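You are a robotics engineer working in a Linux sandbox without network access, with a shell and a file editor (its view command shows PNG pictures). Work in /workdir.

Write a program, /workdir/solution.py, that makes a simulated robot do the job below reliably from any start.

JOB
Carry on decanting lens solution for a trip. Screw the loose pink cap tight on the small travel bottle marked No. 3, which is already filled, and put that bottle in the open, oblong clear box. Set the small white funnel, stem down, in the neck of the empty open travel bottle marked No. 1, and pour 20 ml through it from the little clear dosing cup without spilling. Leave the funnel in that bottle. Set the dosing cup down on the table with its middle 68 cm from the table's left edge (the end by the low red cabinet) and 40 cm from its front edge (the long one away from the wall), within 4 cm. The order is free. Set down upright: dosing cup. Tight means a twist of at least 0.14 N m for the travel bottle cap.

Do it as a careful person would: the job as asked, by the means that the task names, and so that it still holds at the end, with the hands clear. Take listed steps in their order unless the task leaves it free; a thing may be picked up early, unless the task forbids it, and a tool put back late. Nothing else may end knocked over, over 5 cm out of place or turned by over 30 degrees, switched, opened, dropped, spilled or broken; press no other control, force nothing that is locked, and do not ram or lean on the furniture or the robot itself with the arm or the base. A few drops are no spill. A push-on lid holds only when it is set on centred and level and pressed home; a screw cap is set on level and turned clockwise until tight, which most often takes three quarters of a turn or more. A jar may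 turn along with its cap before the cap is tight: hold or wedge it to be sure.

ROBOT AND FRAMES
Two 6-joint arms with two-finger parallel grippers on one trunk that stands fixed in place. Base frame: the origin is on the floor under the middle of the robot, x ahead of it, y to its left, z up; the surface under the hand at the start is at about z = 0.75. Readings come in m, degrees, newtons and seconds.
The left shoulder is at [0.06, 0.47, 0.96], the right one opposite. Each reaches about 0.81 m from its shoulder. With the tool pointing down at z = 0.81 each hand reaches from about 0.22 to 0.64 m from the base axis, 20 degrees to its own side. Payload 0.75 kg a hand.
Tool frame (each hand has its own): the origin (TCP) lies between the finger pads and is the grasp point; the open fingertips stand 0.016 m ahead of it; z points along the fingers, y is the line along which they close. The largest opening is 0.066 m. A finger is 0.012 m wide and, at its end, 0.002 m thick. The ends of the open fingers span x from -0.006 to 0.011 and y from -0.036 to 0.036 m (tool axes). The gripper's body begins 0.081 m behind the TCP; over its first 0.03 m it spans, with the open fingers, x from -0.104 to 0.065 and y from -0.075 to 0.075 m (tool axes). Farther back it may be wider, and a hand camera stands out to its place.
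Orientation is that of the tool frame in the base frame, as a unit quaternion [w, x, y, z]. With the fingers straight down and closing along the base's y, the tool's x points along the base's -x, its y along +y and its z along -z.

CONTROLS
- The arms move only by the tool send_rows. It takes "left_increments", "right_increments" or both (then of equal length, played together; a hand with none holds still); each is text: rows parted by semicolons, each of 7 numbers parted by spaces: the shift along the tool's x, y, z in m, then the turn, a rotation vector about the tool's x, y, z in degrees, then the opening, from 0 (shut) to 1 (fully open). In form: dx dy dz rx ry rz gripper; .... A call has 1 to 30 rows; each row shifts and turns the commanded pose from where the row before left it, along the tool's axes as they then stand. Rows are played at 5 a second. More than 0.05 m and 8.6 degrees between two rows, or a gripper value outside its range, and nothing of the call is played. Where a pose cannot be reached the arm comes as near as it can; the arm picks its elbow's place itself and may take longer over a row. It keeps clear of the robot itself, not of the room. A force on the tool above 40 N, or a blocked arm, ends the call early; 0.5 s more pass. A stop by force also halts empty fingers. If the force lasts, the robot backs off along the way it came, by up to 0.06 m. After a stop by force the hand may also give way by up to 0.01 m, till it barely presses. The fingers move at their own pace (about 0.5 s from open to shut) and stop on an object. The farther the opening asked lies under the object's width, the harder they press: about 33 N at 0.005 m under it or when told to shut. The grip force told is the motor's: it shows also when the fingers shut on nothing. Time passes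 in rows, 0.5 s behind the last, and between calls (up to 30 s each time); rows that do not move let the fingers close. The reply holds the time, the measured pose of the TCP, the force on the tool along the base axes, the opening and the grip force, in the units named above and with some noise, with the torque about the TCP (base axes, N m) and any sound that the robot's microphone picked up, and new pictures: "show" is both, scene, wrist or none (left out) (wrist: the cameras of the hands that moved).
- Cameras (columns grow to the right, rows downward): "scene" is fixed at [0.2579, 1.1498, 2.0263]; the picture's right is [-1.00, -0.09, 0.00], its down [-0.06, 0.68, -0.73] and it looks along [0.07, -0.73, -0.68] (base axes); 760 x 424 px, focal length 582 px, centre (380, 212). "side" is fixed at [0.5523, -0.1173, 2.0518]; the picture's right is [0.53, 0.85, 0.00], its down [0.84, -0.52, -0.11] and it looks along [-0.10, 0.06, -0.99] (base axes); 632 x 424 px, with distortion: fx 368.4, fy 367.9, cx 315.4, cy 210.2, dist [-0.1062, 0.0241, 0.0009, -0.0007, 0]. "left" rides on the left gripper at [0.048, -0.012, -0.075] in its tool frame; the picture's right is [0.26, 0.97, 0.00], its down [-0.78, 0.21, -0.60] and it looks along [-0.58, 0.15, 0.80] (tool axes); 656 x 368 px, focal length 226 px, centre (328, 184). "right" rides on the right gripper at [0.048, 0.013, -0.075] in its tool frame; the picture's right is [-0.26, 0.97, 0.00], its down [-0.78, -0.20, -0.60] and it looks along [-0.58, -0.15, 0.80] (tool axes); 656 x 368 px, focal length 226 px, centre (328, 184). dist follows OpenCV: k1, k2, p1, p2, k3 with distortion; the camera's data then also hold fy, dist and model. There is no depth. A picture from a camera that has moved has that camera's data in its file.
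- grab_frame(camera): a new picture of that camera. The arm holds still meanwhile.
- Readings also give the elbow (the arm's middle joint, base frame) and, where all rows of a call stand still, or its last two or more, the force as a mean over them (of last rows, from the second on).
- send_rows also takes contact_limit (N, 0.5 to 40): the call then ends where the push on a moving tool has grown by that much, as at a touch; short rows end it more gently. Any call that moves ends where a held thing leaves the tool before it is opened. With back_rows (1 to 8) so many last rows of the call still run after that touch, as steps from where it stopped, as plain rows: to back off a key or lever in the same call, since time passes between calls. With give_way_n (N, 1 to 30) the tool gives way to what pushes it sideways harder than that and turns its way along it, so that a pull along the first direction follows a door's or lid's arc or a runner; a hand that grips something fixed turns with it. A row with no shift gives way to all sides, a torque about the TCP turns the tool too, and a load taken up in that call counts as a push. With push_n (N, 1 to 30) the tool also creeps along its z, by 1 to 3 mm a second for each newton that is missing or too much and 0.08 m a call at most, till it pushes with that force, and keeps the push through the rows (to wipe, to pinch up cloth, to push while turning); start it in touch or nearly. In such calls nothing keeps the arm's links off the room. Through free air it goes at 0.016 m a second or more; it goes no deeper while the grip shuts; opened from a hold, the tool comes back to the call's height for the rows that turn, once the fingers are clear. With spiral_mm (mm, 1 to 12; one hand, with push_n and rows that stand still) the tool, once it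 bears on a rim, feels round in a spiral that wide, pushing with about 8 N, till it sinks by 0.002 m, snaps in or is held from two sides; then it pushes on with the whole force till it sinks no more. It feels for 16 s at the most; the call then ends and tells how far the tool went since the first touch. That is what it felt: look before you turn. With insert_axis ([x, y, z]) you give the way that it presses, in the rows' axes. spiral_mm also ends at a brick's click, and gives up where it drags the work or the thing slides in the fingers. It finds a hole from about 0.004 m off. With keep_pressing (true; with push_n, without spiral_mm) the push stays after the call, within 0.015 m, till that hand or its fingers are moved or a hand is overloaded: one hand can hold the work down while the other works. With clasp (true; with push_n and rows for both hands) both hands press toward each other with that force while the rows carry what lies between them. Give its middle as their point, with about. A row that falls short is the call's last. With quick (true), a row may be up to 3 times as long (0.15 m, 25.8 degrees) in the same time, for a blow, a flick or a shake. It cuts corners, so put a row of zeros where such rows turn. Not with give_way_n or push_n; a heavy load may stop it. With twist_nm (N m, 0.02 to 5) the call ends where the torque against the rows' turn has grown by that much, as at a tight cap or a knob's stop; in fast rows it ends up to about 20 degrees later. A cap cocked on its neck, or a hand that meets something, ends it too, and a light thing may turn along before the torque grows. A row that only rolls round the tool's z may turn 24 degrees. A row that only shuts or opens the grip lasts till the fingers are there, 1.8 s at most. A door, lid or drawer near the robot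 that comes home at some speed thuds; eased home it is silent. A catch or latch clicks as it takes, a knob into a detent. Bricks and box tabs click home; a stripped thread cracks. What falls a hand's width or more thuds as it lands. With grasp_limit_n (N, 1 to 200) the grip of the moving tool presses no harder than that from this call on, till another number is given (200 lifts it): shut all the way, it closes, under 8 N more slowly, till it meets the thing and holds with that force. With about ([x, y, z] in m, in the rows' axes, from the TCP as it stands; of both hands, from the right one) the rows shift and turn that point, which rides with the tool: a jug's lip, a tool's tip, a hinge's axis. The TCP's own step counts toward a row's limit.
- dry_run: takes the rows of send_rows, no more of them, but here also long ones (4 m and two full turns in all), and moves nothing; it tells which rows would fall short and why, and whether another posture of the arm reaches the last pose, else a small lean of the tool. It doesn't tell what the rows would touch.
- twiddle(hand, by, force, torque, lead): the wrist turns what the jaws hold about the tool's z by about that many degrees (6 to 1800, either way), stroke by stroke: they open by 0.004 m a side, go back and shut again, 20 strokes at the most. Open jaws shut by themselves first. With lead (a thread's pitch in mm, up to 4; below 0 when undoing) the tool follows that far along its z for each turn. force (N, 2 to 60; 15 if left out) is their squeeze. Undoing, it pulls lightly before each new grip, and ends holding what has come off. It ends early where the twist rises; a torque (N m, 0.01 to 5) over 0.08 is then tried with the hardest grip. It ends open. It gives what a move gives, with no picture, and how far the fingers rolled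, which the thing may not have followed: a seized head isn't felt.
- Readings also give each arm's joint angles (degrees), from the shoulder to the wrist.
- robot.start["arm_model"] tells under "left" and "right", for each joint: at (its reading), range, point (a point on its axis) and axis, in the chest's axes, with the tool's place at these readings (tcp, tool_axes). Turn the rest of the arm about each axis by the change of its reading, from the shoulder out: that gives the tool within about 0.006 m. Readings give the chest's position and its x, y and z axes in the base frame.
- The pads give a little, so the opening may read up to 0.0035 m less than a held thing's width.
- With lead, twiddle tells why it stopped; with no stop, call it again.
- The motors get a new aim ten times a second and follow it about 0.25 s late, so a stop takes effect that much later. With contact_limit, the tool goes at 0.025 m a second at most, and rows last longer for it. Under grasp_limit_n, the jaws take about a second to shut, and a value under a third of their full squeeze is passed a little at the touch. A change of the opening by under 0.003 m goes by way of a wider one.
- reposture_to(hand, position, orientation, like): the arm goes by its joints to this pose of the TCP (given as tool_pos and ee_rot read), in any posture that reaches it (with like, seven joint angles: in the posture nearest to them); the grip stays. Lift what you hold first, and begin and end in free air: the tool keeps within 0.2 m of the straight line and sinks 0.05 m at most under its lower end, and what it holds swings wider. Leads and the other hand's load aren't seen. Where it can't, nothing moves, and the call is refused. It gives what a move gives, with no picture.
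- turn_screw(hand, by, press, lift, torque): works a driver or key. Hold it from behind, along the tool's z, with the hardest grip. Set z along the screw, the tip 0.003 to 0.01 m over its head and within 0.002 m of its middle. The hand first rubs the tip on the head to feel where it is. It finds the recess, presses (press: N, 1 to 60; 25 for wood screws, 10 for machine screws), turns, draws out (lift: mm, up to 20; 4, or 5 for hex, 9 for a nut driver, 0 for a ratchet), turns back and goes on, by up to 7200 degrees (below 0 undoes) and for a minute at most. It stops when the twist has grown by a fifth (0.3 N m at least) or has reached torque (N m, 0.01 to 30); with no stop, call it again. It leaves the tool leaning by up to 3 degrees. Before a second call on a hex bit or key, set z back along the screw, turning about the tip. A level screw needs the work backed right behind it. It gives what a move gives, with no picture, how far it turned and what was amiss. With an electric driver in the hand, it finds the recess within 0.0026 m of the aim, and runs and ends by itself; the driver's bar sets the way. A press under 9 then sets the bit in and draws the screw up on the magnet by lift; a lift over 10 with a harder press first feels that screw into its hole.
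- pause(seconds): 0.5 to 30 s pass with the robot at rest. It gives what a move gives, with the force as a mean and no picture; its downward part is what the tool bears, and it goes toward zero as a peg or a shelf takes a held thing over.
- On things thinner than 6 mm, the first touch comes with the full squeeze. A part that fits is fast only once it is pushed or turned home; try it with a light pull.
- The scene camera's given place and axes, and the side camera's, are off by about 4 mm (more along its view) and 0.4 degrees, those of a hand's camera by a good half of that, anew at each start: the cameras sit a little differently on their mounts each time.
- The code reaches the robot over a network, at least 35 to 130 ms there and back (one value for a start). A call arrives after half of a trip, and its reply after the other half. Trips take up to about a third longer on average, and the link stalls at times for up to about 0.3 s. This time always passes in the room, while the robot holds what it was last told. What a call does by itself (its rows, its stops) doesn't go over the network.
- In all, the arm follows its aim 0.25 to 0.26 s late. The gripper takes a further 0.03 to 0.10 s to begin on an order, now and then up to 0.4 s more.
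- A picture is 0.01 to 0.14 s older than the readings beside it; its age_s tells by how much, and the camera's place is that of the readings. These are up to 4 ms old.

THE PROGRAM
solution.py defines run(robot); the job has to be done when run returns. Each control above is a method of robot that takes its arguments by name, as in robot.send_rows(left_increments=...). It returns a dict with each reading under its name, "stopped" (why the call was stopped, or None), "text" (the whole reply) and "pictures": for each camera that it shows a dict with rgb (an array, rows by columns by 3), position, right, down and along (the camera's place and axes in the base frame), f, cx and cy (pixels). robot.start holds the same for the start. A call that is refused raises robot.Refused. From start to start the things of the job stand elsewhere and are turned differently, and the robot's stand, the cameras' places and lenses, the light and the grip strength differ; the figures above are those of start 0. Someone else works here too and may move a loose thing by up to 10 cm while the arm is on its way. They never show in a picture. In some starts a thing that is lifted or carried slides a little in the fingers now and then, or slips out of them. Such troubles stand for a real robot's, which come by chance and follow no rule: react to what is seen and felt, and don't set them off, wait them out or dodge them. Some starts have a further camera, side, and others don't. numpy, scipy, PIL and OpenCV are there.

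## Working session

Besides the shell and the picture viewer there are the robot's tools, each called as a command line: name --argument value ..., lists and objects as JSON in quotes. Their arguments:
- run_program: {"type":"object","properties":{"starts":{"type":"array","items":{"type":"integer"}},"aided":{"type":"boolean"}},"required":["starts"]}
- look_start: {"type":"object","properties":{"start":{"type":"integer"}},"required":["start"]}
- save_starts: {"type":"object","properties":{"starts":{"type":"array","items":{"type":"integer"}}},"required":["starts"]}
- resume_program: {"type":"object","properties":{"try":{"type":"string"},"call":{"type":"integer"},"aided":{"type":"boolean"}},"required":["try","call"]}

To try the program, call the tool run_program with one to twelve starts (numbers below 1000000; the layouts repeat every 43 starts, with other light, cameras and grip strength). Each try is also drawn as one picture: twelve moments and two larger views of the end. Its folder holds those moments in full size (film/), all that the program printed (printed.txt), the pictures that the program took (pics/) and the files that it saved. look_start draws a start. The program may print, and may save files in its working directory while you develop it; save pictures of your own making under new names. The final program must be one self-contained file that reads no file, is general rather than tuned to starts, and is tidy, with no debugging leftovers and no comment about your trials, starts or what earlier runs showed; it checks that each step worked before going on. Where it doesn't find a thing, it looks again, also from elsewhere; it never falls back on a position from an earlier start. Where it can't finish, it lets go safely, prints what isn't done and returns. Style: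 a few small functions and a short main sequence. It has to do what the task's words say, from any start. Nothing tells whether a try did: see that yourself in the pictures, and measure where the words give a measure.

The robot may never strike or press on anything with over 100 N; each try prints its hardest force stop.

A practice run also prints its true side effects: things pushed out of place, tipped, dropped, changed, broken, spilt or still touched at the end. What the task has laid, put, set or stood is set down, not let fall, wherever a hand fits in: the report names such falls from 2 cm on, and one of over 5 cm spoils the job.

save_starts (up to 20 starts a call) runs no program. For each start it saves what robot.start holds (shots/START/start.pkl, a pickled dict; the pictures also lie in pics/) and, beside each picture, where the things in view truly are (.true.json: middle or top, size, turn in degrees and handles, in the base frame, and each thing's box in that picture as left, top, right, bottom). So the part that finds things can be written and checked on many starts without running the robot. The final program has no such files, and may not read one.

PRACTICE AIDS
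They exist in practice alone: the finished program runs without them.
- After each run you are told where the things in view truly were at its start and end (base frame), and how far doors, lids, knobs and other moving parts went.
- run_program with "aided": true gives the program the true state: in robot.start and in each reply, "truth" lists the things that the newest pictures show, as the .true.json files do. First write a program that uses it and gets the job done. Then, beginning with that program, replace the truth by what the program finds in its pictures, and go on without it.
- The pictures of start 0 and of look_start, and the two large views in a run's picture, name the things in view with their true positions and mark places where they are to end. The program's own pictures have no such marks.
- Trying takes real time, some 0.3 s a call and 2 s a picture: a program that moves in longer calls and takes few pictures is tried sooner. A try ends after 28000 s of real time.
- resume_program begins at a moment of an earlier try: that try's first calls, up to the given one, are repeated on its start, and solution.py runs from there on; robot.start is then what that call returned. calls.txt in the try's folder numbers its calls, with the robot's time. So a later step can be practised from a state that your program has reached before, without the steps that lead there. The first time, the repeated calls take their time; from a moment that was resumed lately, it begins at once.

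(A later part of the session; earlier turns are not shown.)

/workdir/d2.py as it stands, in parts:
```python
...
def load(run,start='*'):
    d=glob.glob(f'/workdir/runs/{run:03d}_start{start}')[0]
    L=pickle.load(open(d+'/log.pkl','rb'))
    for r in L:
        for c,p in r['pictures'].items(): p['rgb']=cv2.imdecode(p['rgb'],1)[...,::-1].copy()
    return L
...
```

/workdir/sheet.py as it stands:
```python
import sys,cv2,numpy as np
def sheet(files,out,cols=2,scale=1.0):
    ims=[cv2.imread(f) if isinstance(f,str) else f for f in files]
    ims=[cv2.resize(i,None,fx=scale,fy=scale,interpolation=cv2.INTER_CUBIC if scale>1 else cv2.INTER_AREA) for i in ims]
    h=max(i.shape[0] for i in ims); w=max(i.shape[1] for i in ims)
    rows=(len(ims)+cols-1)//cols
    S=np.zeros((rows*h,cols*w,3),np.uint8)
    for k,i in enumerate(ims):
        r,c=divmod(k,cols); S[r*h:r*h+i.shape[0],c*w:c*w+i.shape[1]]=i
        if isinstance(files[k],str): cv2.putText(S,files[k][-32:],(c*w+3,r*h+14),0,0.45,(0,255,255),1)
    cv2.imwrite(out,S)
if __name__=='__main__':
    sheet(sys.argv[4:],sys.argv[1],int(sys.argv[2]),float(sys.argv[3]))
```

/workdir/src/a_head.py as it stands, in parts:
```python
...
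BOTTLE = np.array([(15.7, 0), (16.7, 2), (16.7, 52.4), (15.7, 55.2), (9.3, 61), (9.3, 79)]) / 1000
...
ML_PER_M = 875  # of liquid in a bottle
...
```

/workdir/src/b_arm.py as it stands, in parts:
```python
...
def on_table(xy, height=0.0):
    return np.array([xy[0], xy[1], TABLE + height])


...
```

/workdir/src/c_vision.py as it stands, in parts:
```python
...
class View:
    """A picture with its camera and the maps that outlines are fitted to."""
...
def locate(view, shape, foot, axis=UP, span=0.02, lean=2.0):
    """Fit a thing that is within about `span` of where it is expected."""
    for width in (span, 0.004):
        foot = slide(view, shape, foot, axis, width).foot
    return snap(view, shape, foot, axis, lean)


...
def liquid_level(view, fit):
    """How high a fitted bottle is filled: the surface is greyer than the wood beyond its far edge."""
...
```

View /workdir/v.png

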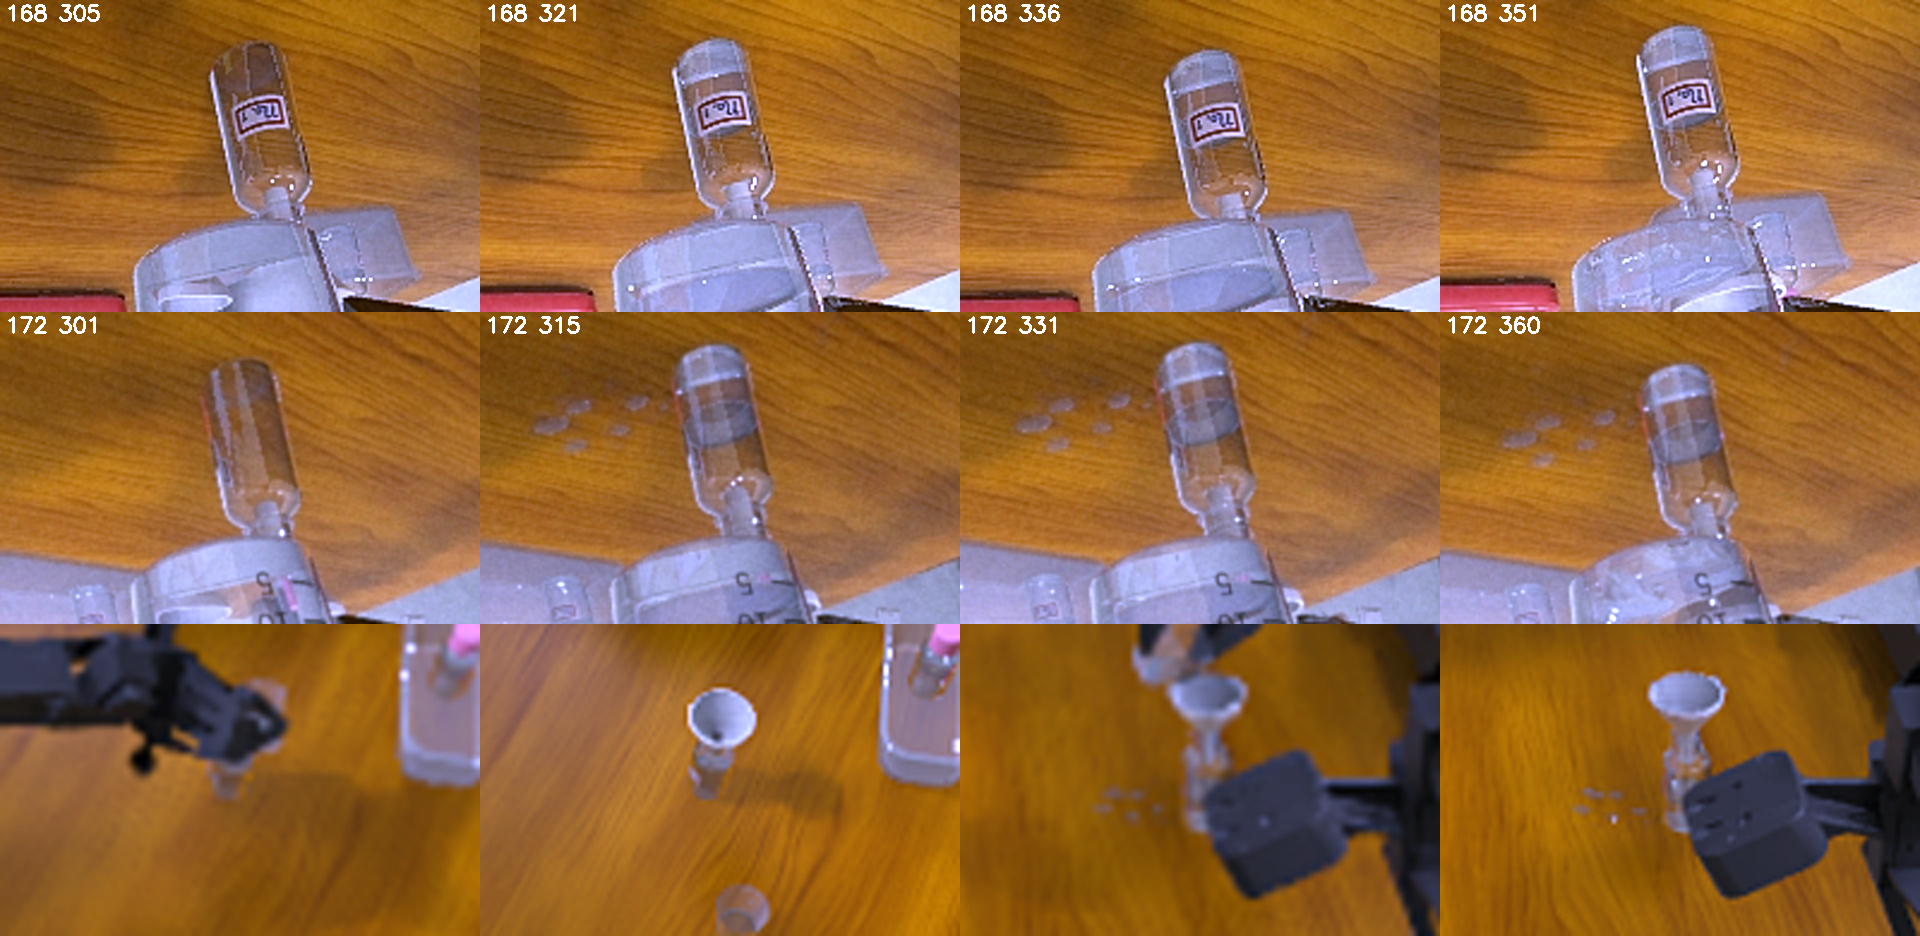

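```bash
cd /workdir; python3 - <<'E'
import cv2,numpy as np,glob,os
F=sorted(glob.glob('runs/073_start168/film/*.png'))
ims=[]
for f in (F[2],F[6],F[8],F[11]):
    im=cv2.imread(f); im=cv2.resize(im[60:330,240:560],None,fx=3,fy=3,interpolation=cv2.INTER_CUBIC); ims.append(np.clip(im.astype(float)*[2.2,1.4,1.3],0,255).astype(np.uint8))
cv2.imwrite('v.png',np.vstack([np.hstack(ims[:2]),np.hstack(ims[2:])]))
P=sorted(glob.glob('runs/073_start168/pics/*.png')); P=[p for p in P if int(os.path.basename(p)[:3])>95]; print(len(P))
ims=[]
for p in P:
    im=cv2.resize(cv2.imread(p),(394,221),interpolation=cv2.INTER_AREA); im=np.clip(im.astype(float)*[1.8,1.3,1.2],0,255).astype(np.uint8); cv2.putText(im,os.path.basename(p)[:-4],(5,20),0,0.6,(255,255,255),2); ims.append(im)
ims+=[np.zeros_like(ims[0])]*(-len(ims)%5)
cv2.imwrite('o.jpg',np.vstack([np.hstack(ims[i:i+5]) for i in range(0,len(ims),5)]))
E
```

```text
39
```

View /workdir/v.png

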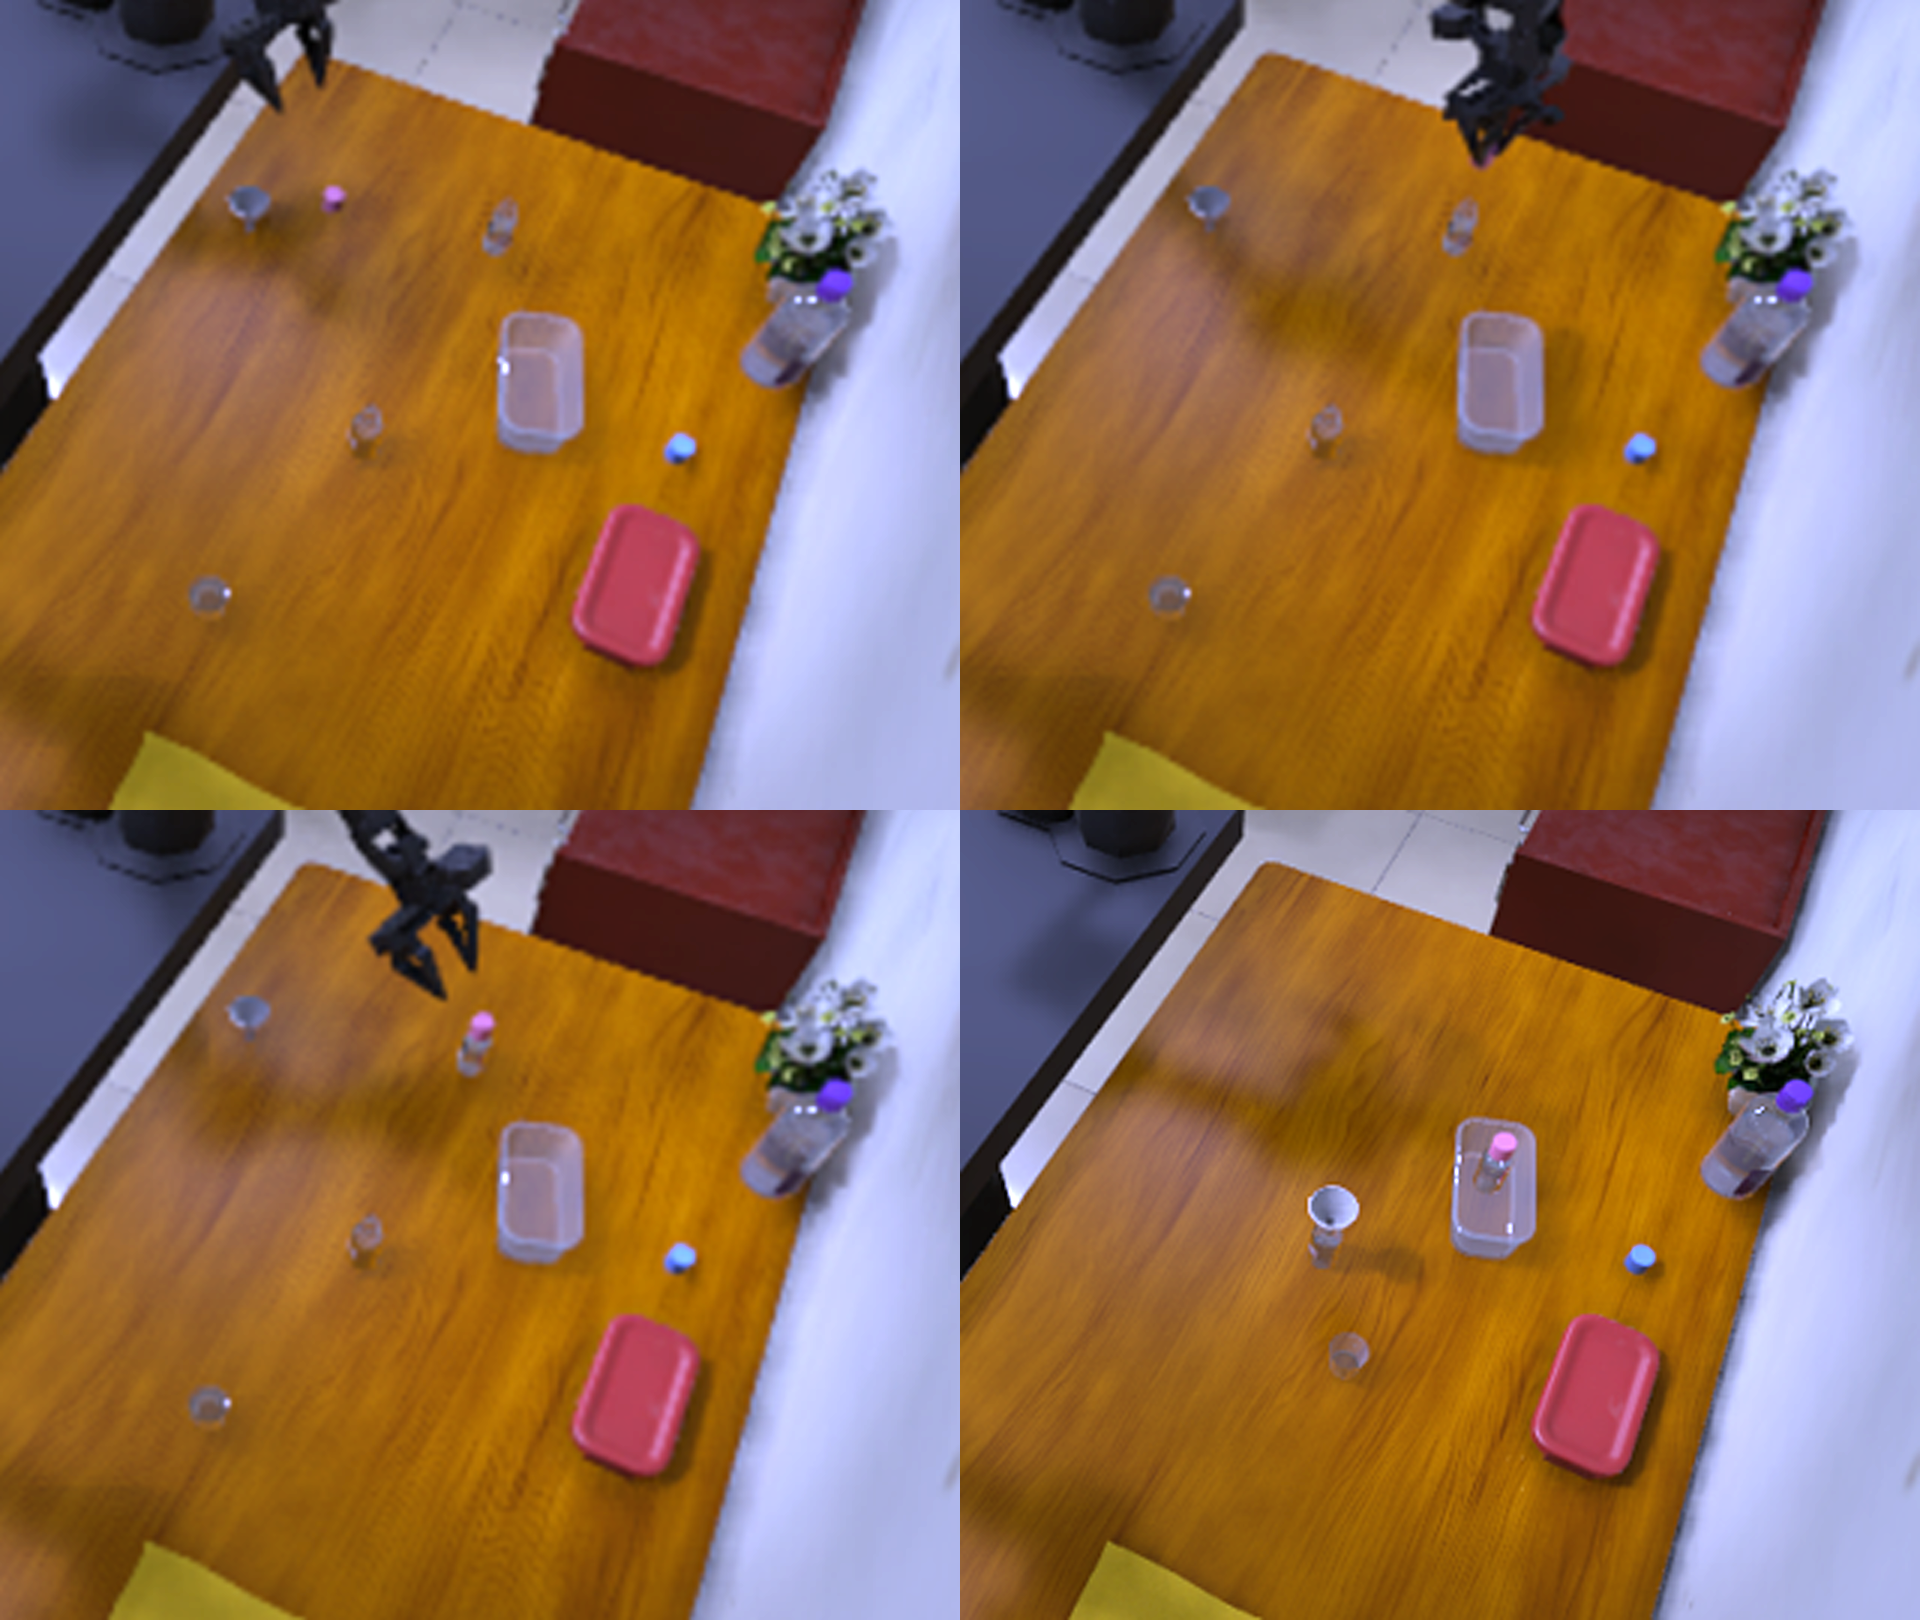

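View /workdir/o.jpg

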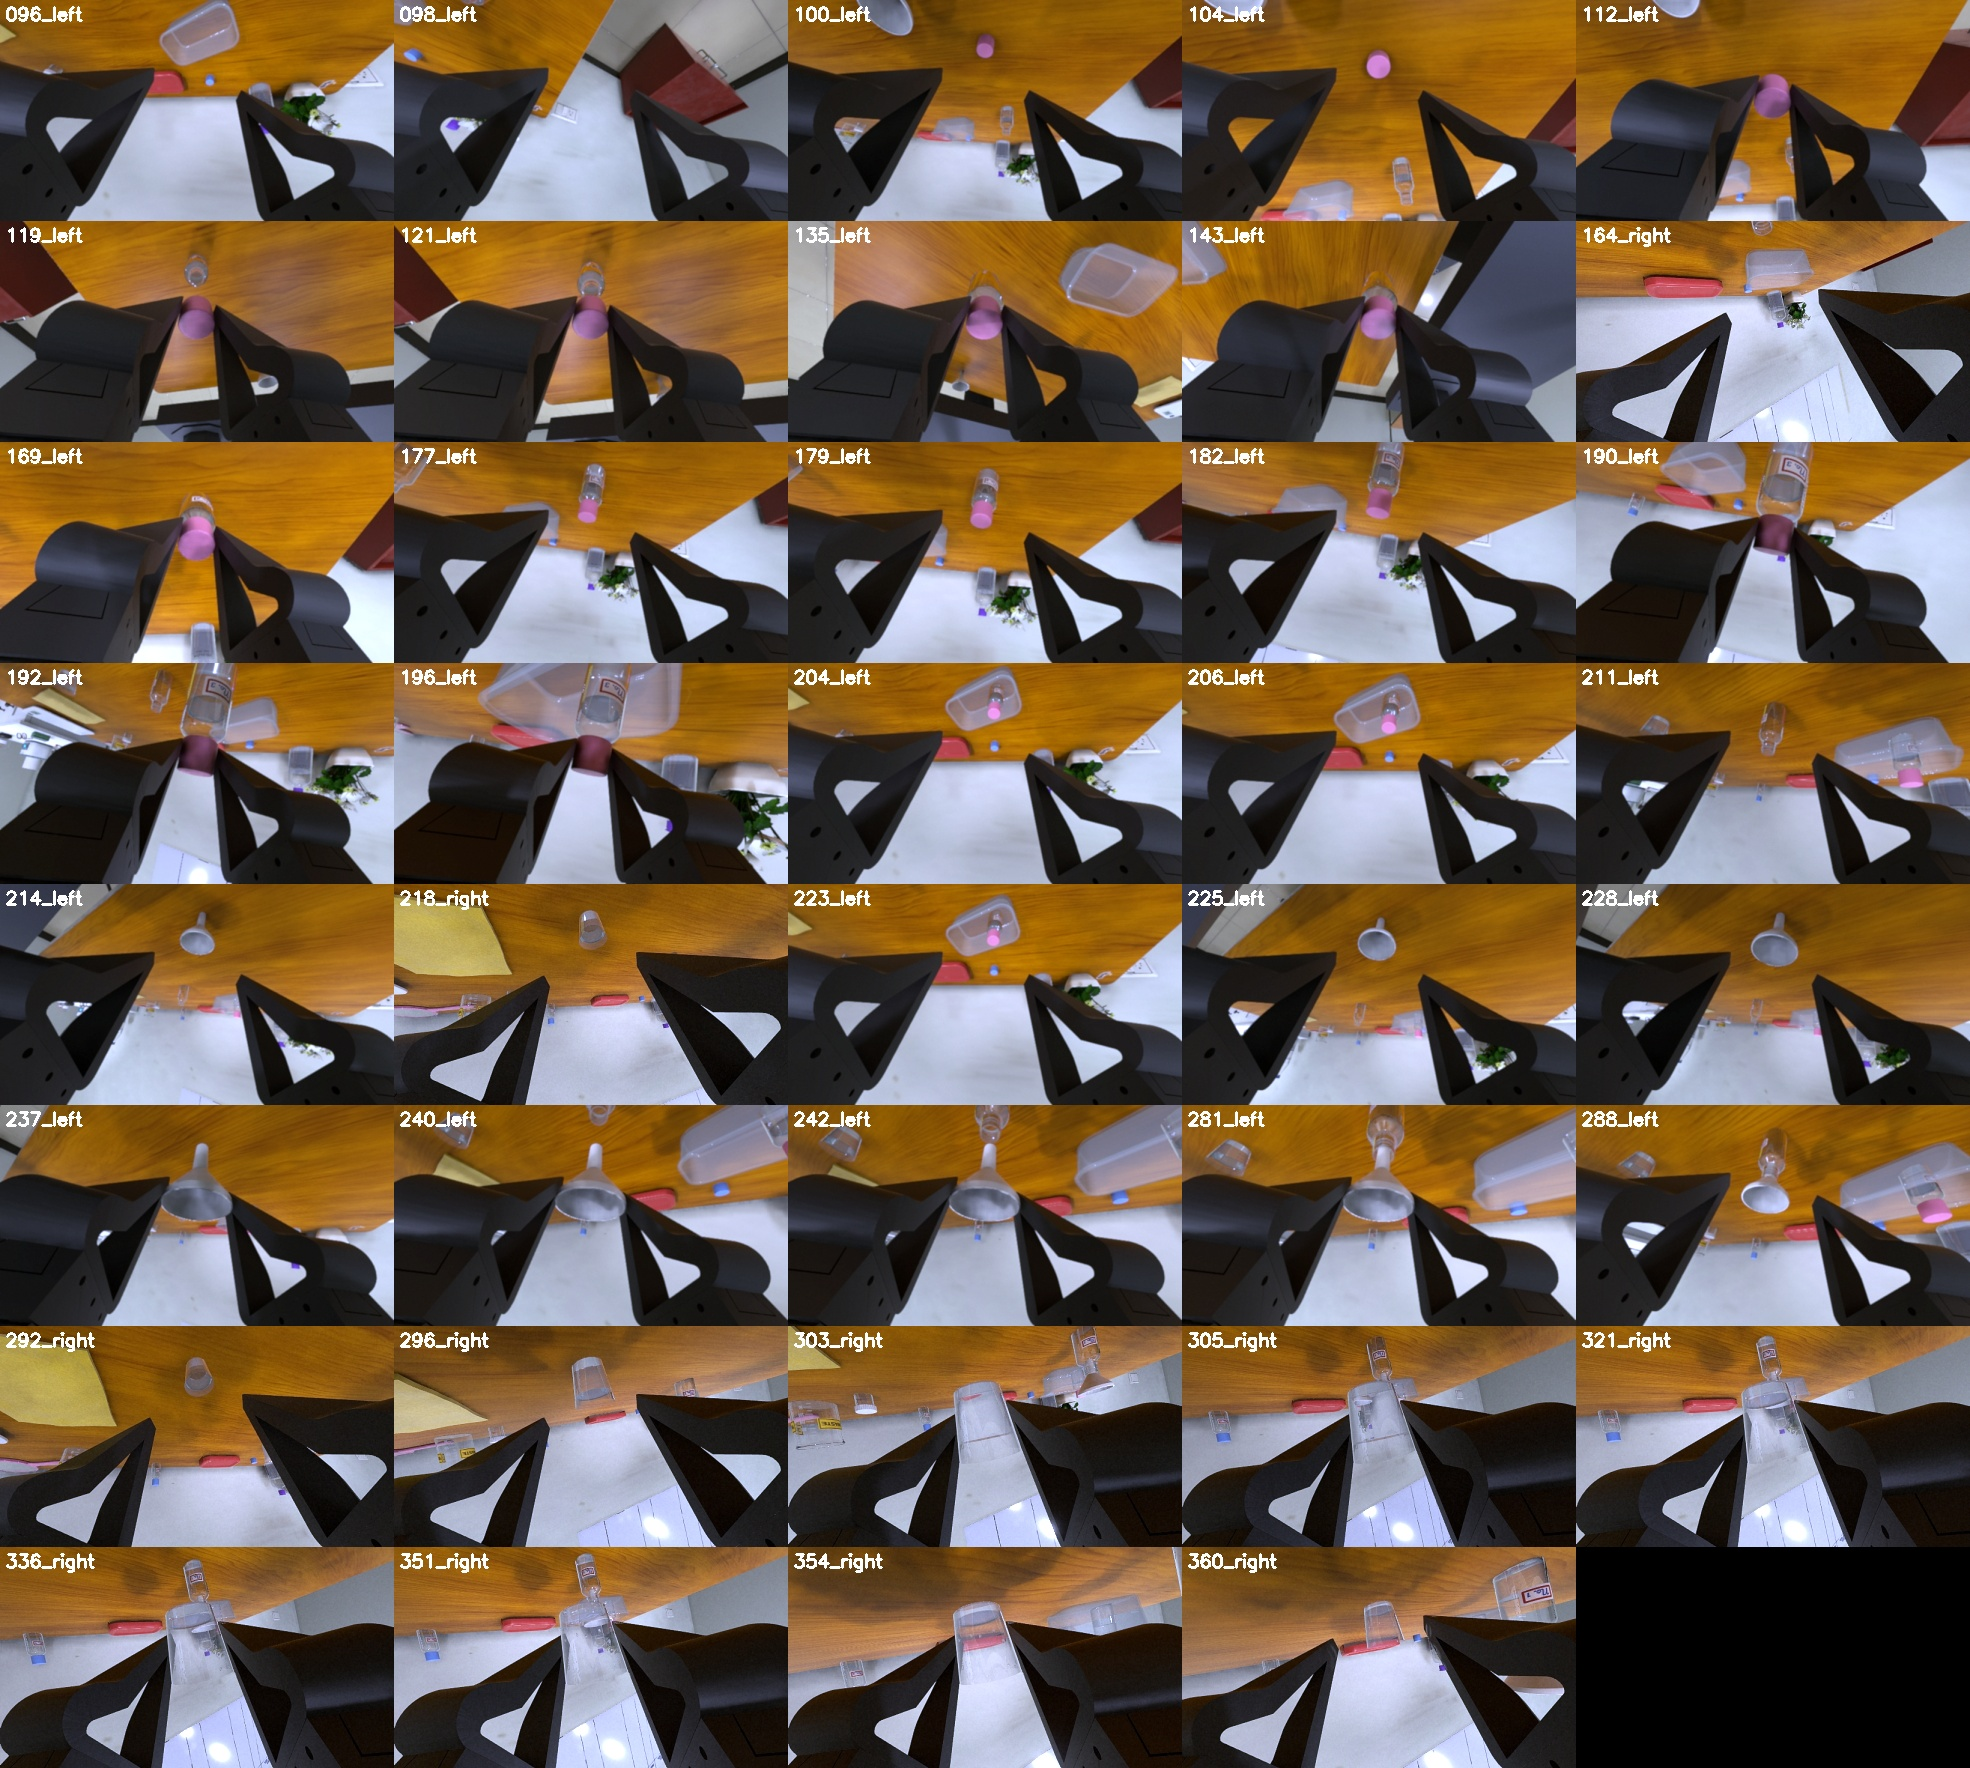

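```bash
cd /workdir; ls -d runs/069* runs/07[0-2]*; for d in runs/069* runs/07[0-2]*; do echo "$d: $(head -c 300 $d/printed.txt | tr '\n' ' ')"; done; head -8 exp/e22.py | cut -c1-200; cat > t85.py <<'E'
from d2 import *
import os
def V(f):
    p=json.load(open(f[:-4]+'.json')); p['rgb']=cv2.imread(f)[...,::-1].copy(); return View(p)
B={166:(.283,-.028),167:(.403,-.012),168:(.562,.026),169:(.455,.07),170:(.391,-.203),171:(.326,-.219),172:(.365,-.044),173:(.337,-.148),174:(.403,-.083),175:(.36,.011),176:(.289,.073)}
ims=[]
for s,b in B.items():
    P=sorted(glob.glob(f'runs/073_start{s}/pics/*.png')); n={168:4,172:5}.get(s,2); P=P[-2-n:-2]; D=[]
    for f in P:
        v=V(f); fit=locate(v,BOTTLE,on_table(b),span=0.04); D.append('%.1f(%.2f)'%(liquid_level(v,fit)*ML_PER_M,fit.score))
    print(s,D)
    row=[]
    for f in P[:2]:
        im=cv2.imread(f)[0:260,220:420]; im=np.clip(im.astype(float)*[2,1.4,1.3],0,255).astype(np.uint8); im=cv2.resize(im,None,fx=1.2,fy=1.2); cv2.putText(im,f'{s}',(5,20),0,0.6,(255,255,255),2); row.append(im)
    ims.append(np.hstack(row))
ims+=[np.zeros_like(ims[0])]
cv2.imwrite('v.png',np.vstack([np.hstack(ims[i:i+4]) for i in range(0,12,4)]))
E
python3 t85.py
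```

```text
runs/070_start86
runs/071_start86
runs/072_start86
runs/069*: 
runs/070_start86: OFF 0.015 dose 21.0 
runs/071_start86: OFF -0.007 dose 19.4 
runs/072_start86: OFF 0.022 dose 15.8 
def tipped(load, tip):
    steep = load.up[2] ** 2
    up = about_z(np.degrees(np.arccos(np.clip((np.cos(np.radians(tip)) - steep) / (1 - steep), -1, 1)))) @ load.up
    downhill, ahead = (v / max(np.linalg.norm(v), 0.3) for v in (load.up * (up @ load.up) - up, load.up - up * (up @ load.up)))
    lip = load.foot + CUP[-1, 1] * load.up + CUP[-1, 0] * downhill
    return up, lip - OFF * ahead - np.interp(tip, [0, 20, 35, 55, 80], [0.06, 0.05, 0.035, 0.026, 0.02]) * up
def run(robot):
    w=revive(robot,snap_of(robot)); arm=[a for a in w.arms if a.load][0]
166 ['20.3(0.49)', '20.7(0.51)']
167 ['17.7(0.41)', '21.0(0.50)']
168 ['0.0(0.50)', '20.1(0.55)', '19.6(0.54)', '21.9(0.58)']
169 ['0.0(0.50)', '21.5(0.57)']
170 ['0.0(0.50)', '22.1(0.47)']
171 ['0.0(0.00)', '0.0(0.00)']
172 ['0.0(0.37)', '20.7(0.43)', '20.7(0.43)', '20.8(0.42)', '21.2(0.42)']
173 ['0.0(0.50)', '21.0(0.57)']
174 ['0.0(0.46)', '22.6(0.52)']
175 ['0.0(0.35)', '20.0(0.38)']
176 ['0.0(0.60)', '22.2(0.58)']
ls: cannot access 'runs/069*': No such file or directory
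head: cannot open 'runs/069*/printed.txt' for reading: No such file or directory
```

View /workdir/v.png

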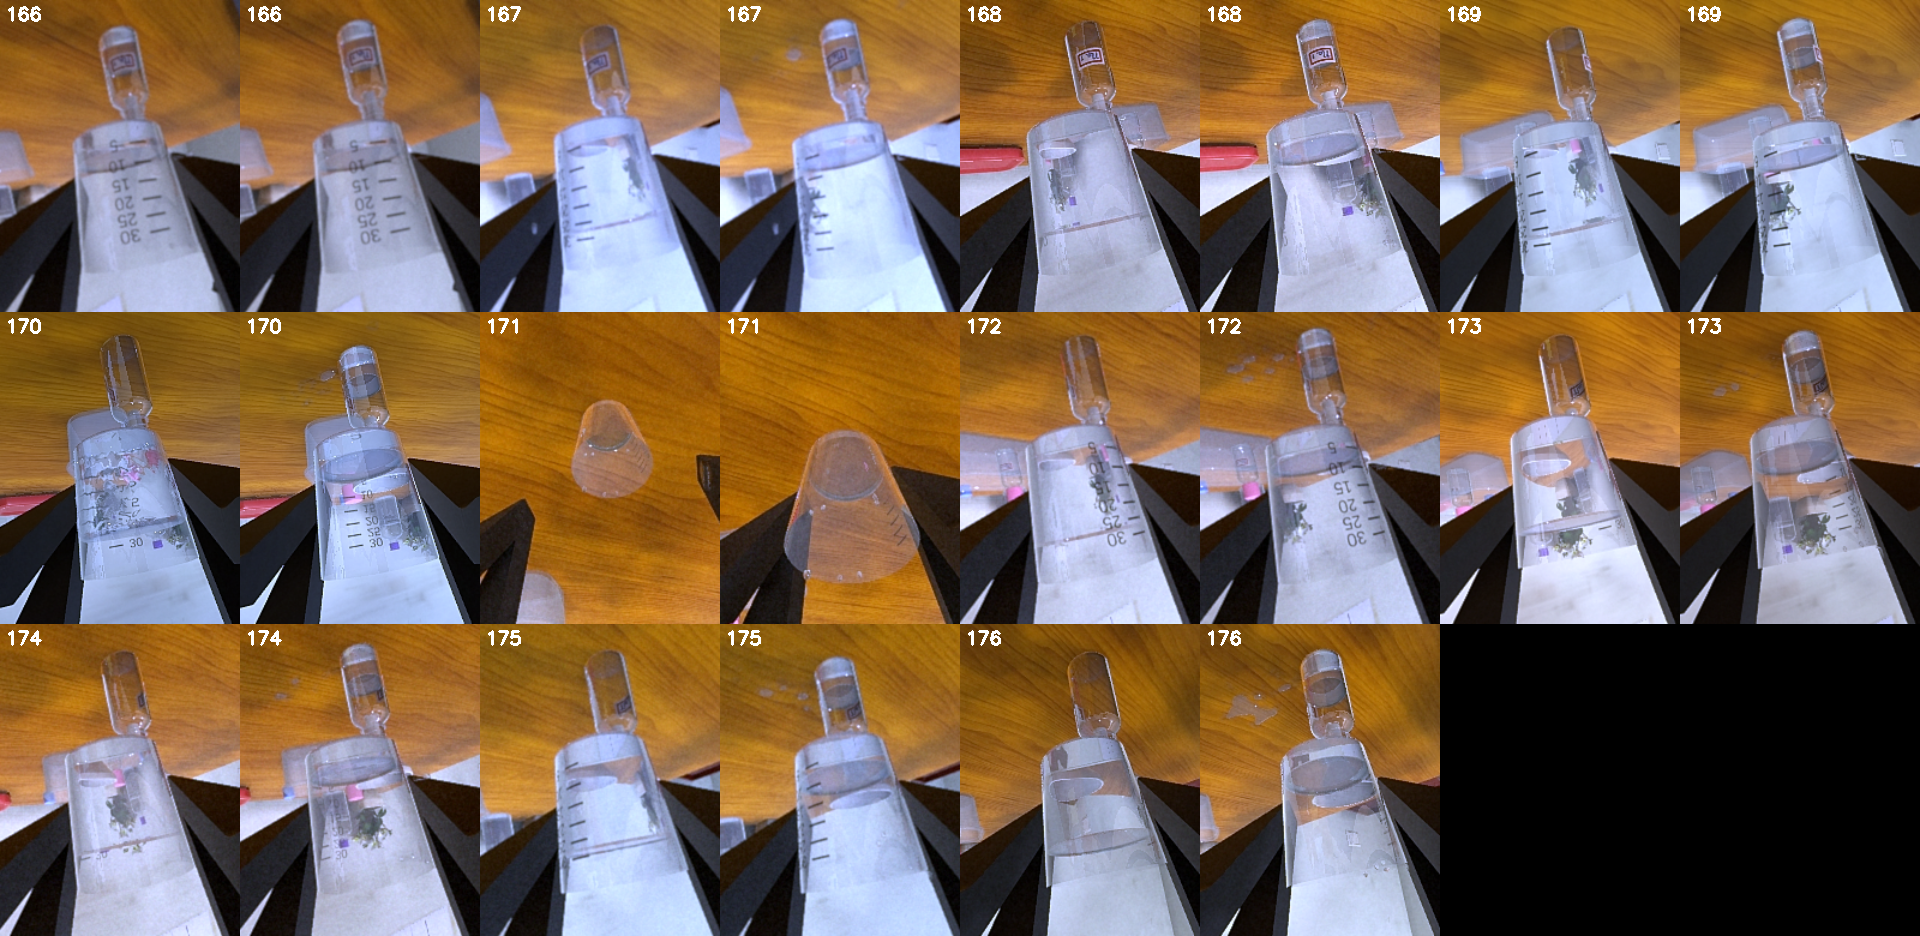

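```bash
cd /workdir; python3 - <<'E'
import cv2,numpy as np,glob,os
ims=[]
def add(f,t):
    im=cv2.imread(f)[0:150,190:450]; im=np.clip(im.astype(float)*[2,1.4,1.3],0,255).astype(np.uint8); im=cv2.resize(im,None,fx=1.22,fy=1.22); cv2.putText(im,t,(5,20),0,0.6,(255,255,255),2); ims.append(im)
for r in ('070','071','072'):
    add(sorted(glob.glob(f'runs/{r}_start86/pics/*.png'))[-1],r)
for r in ('068','066','065'):
  for d in sorted(glob.glob(f'runs/{r}_start*')):
    P=[p for p in sorted(glob.glob(d+'/pics/*.png'))]
    if len(P)>3: add(P[-3],d[5:].replace('_start',' '))
ims+=[np.zeros_like(ims[0])]*(-len(ims)%6)
cv2.imwrite('v.png',np.vstack([np.hstack(ims[i:i+6]) for i in range(0,len(ims),6)]))
E
```

```text
(no output)
```

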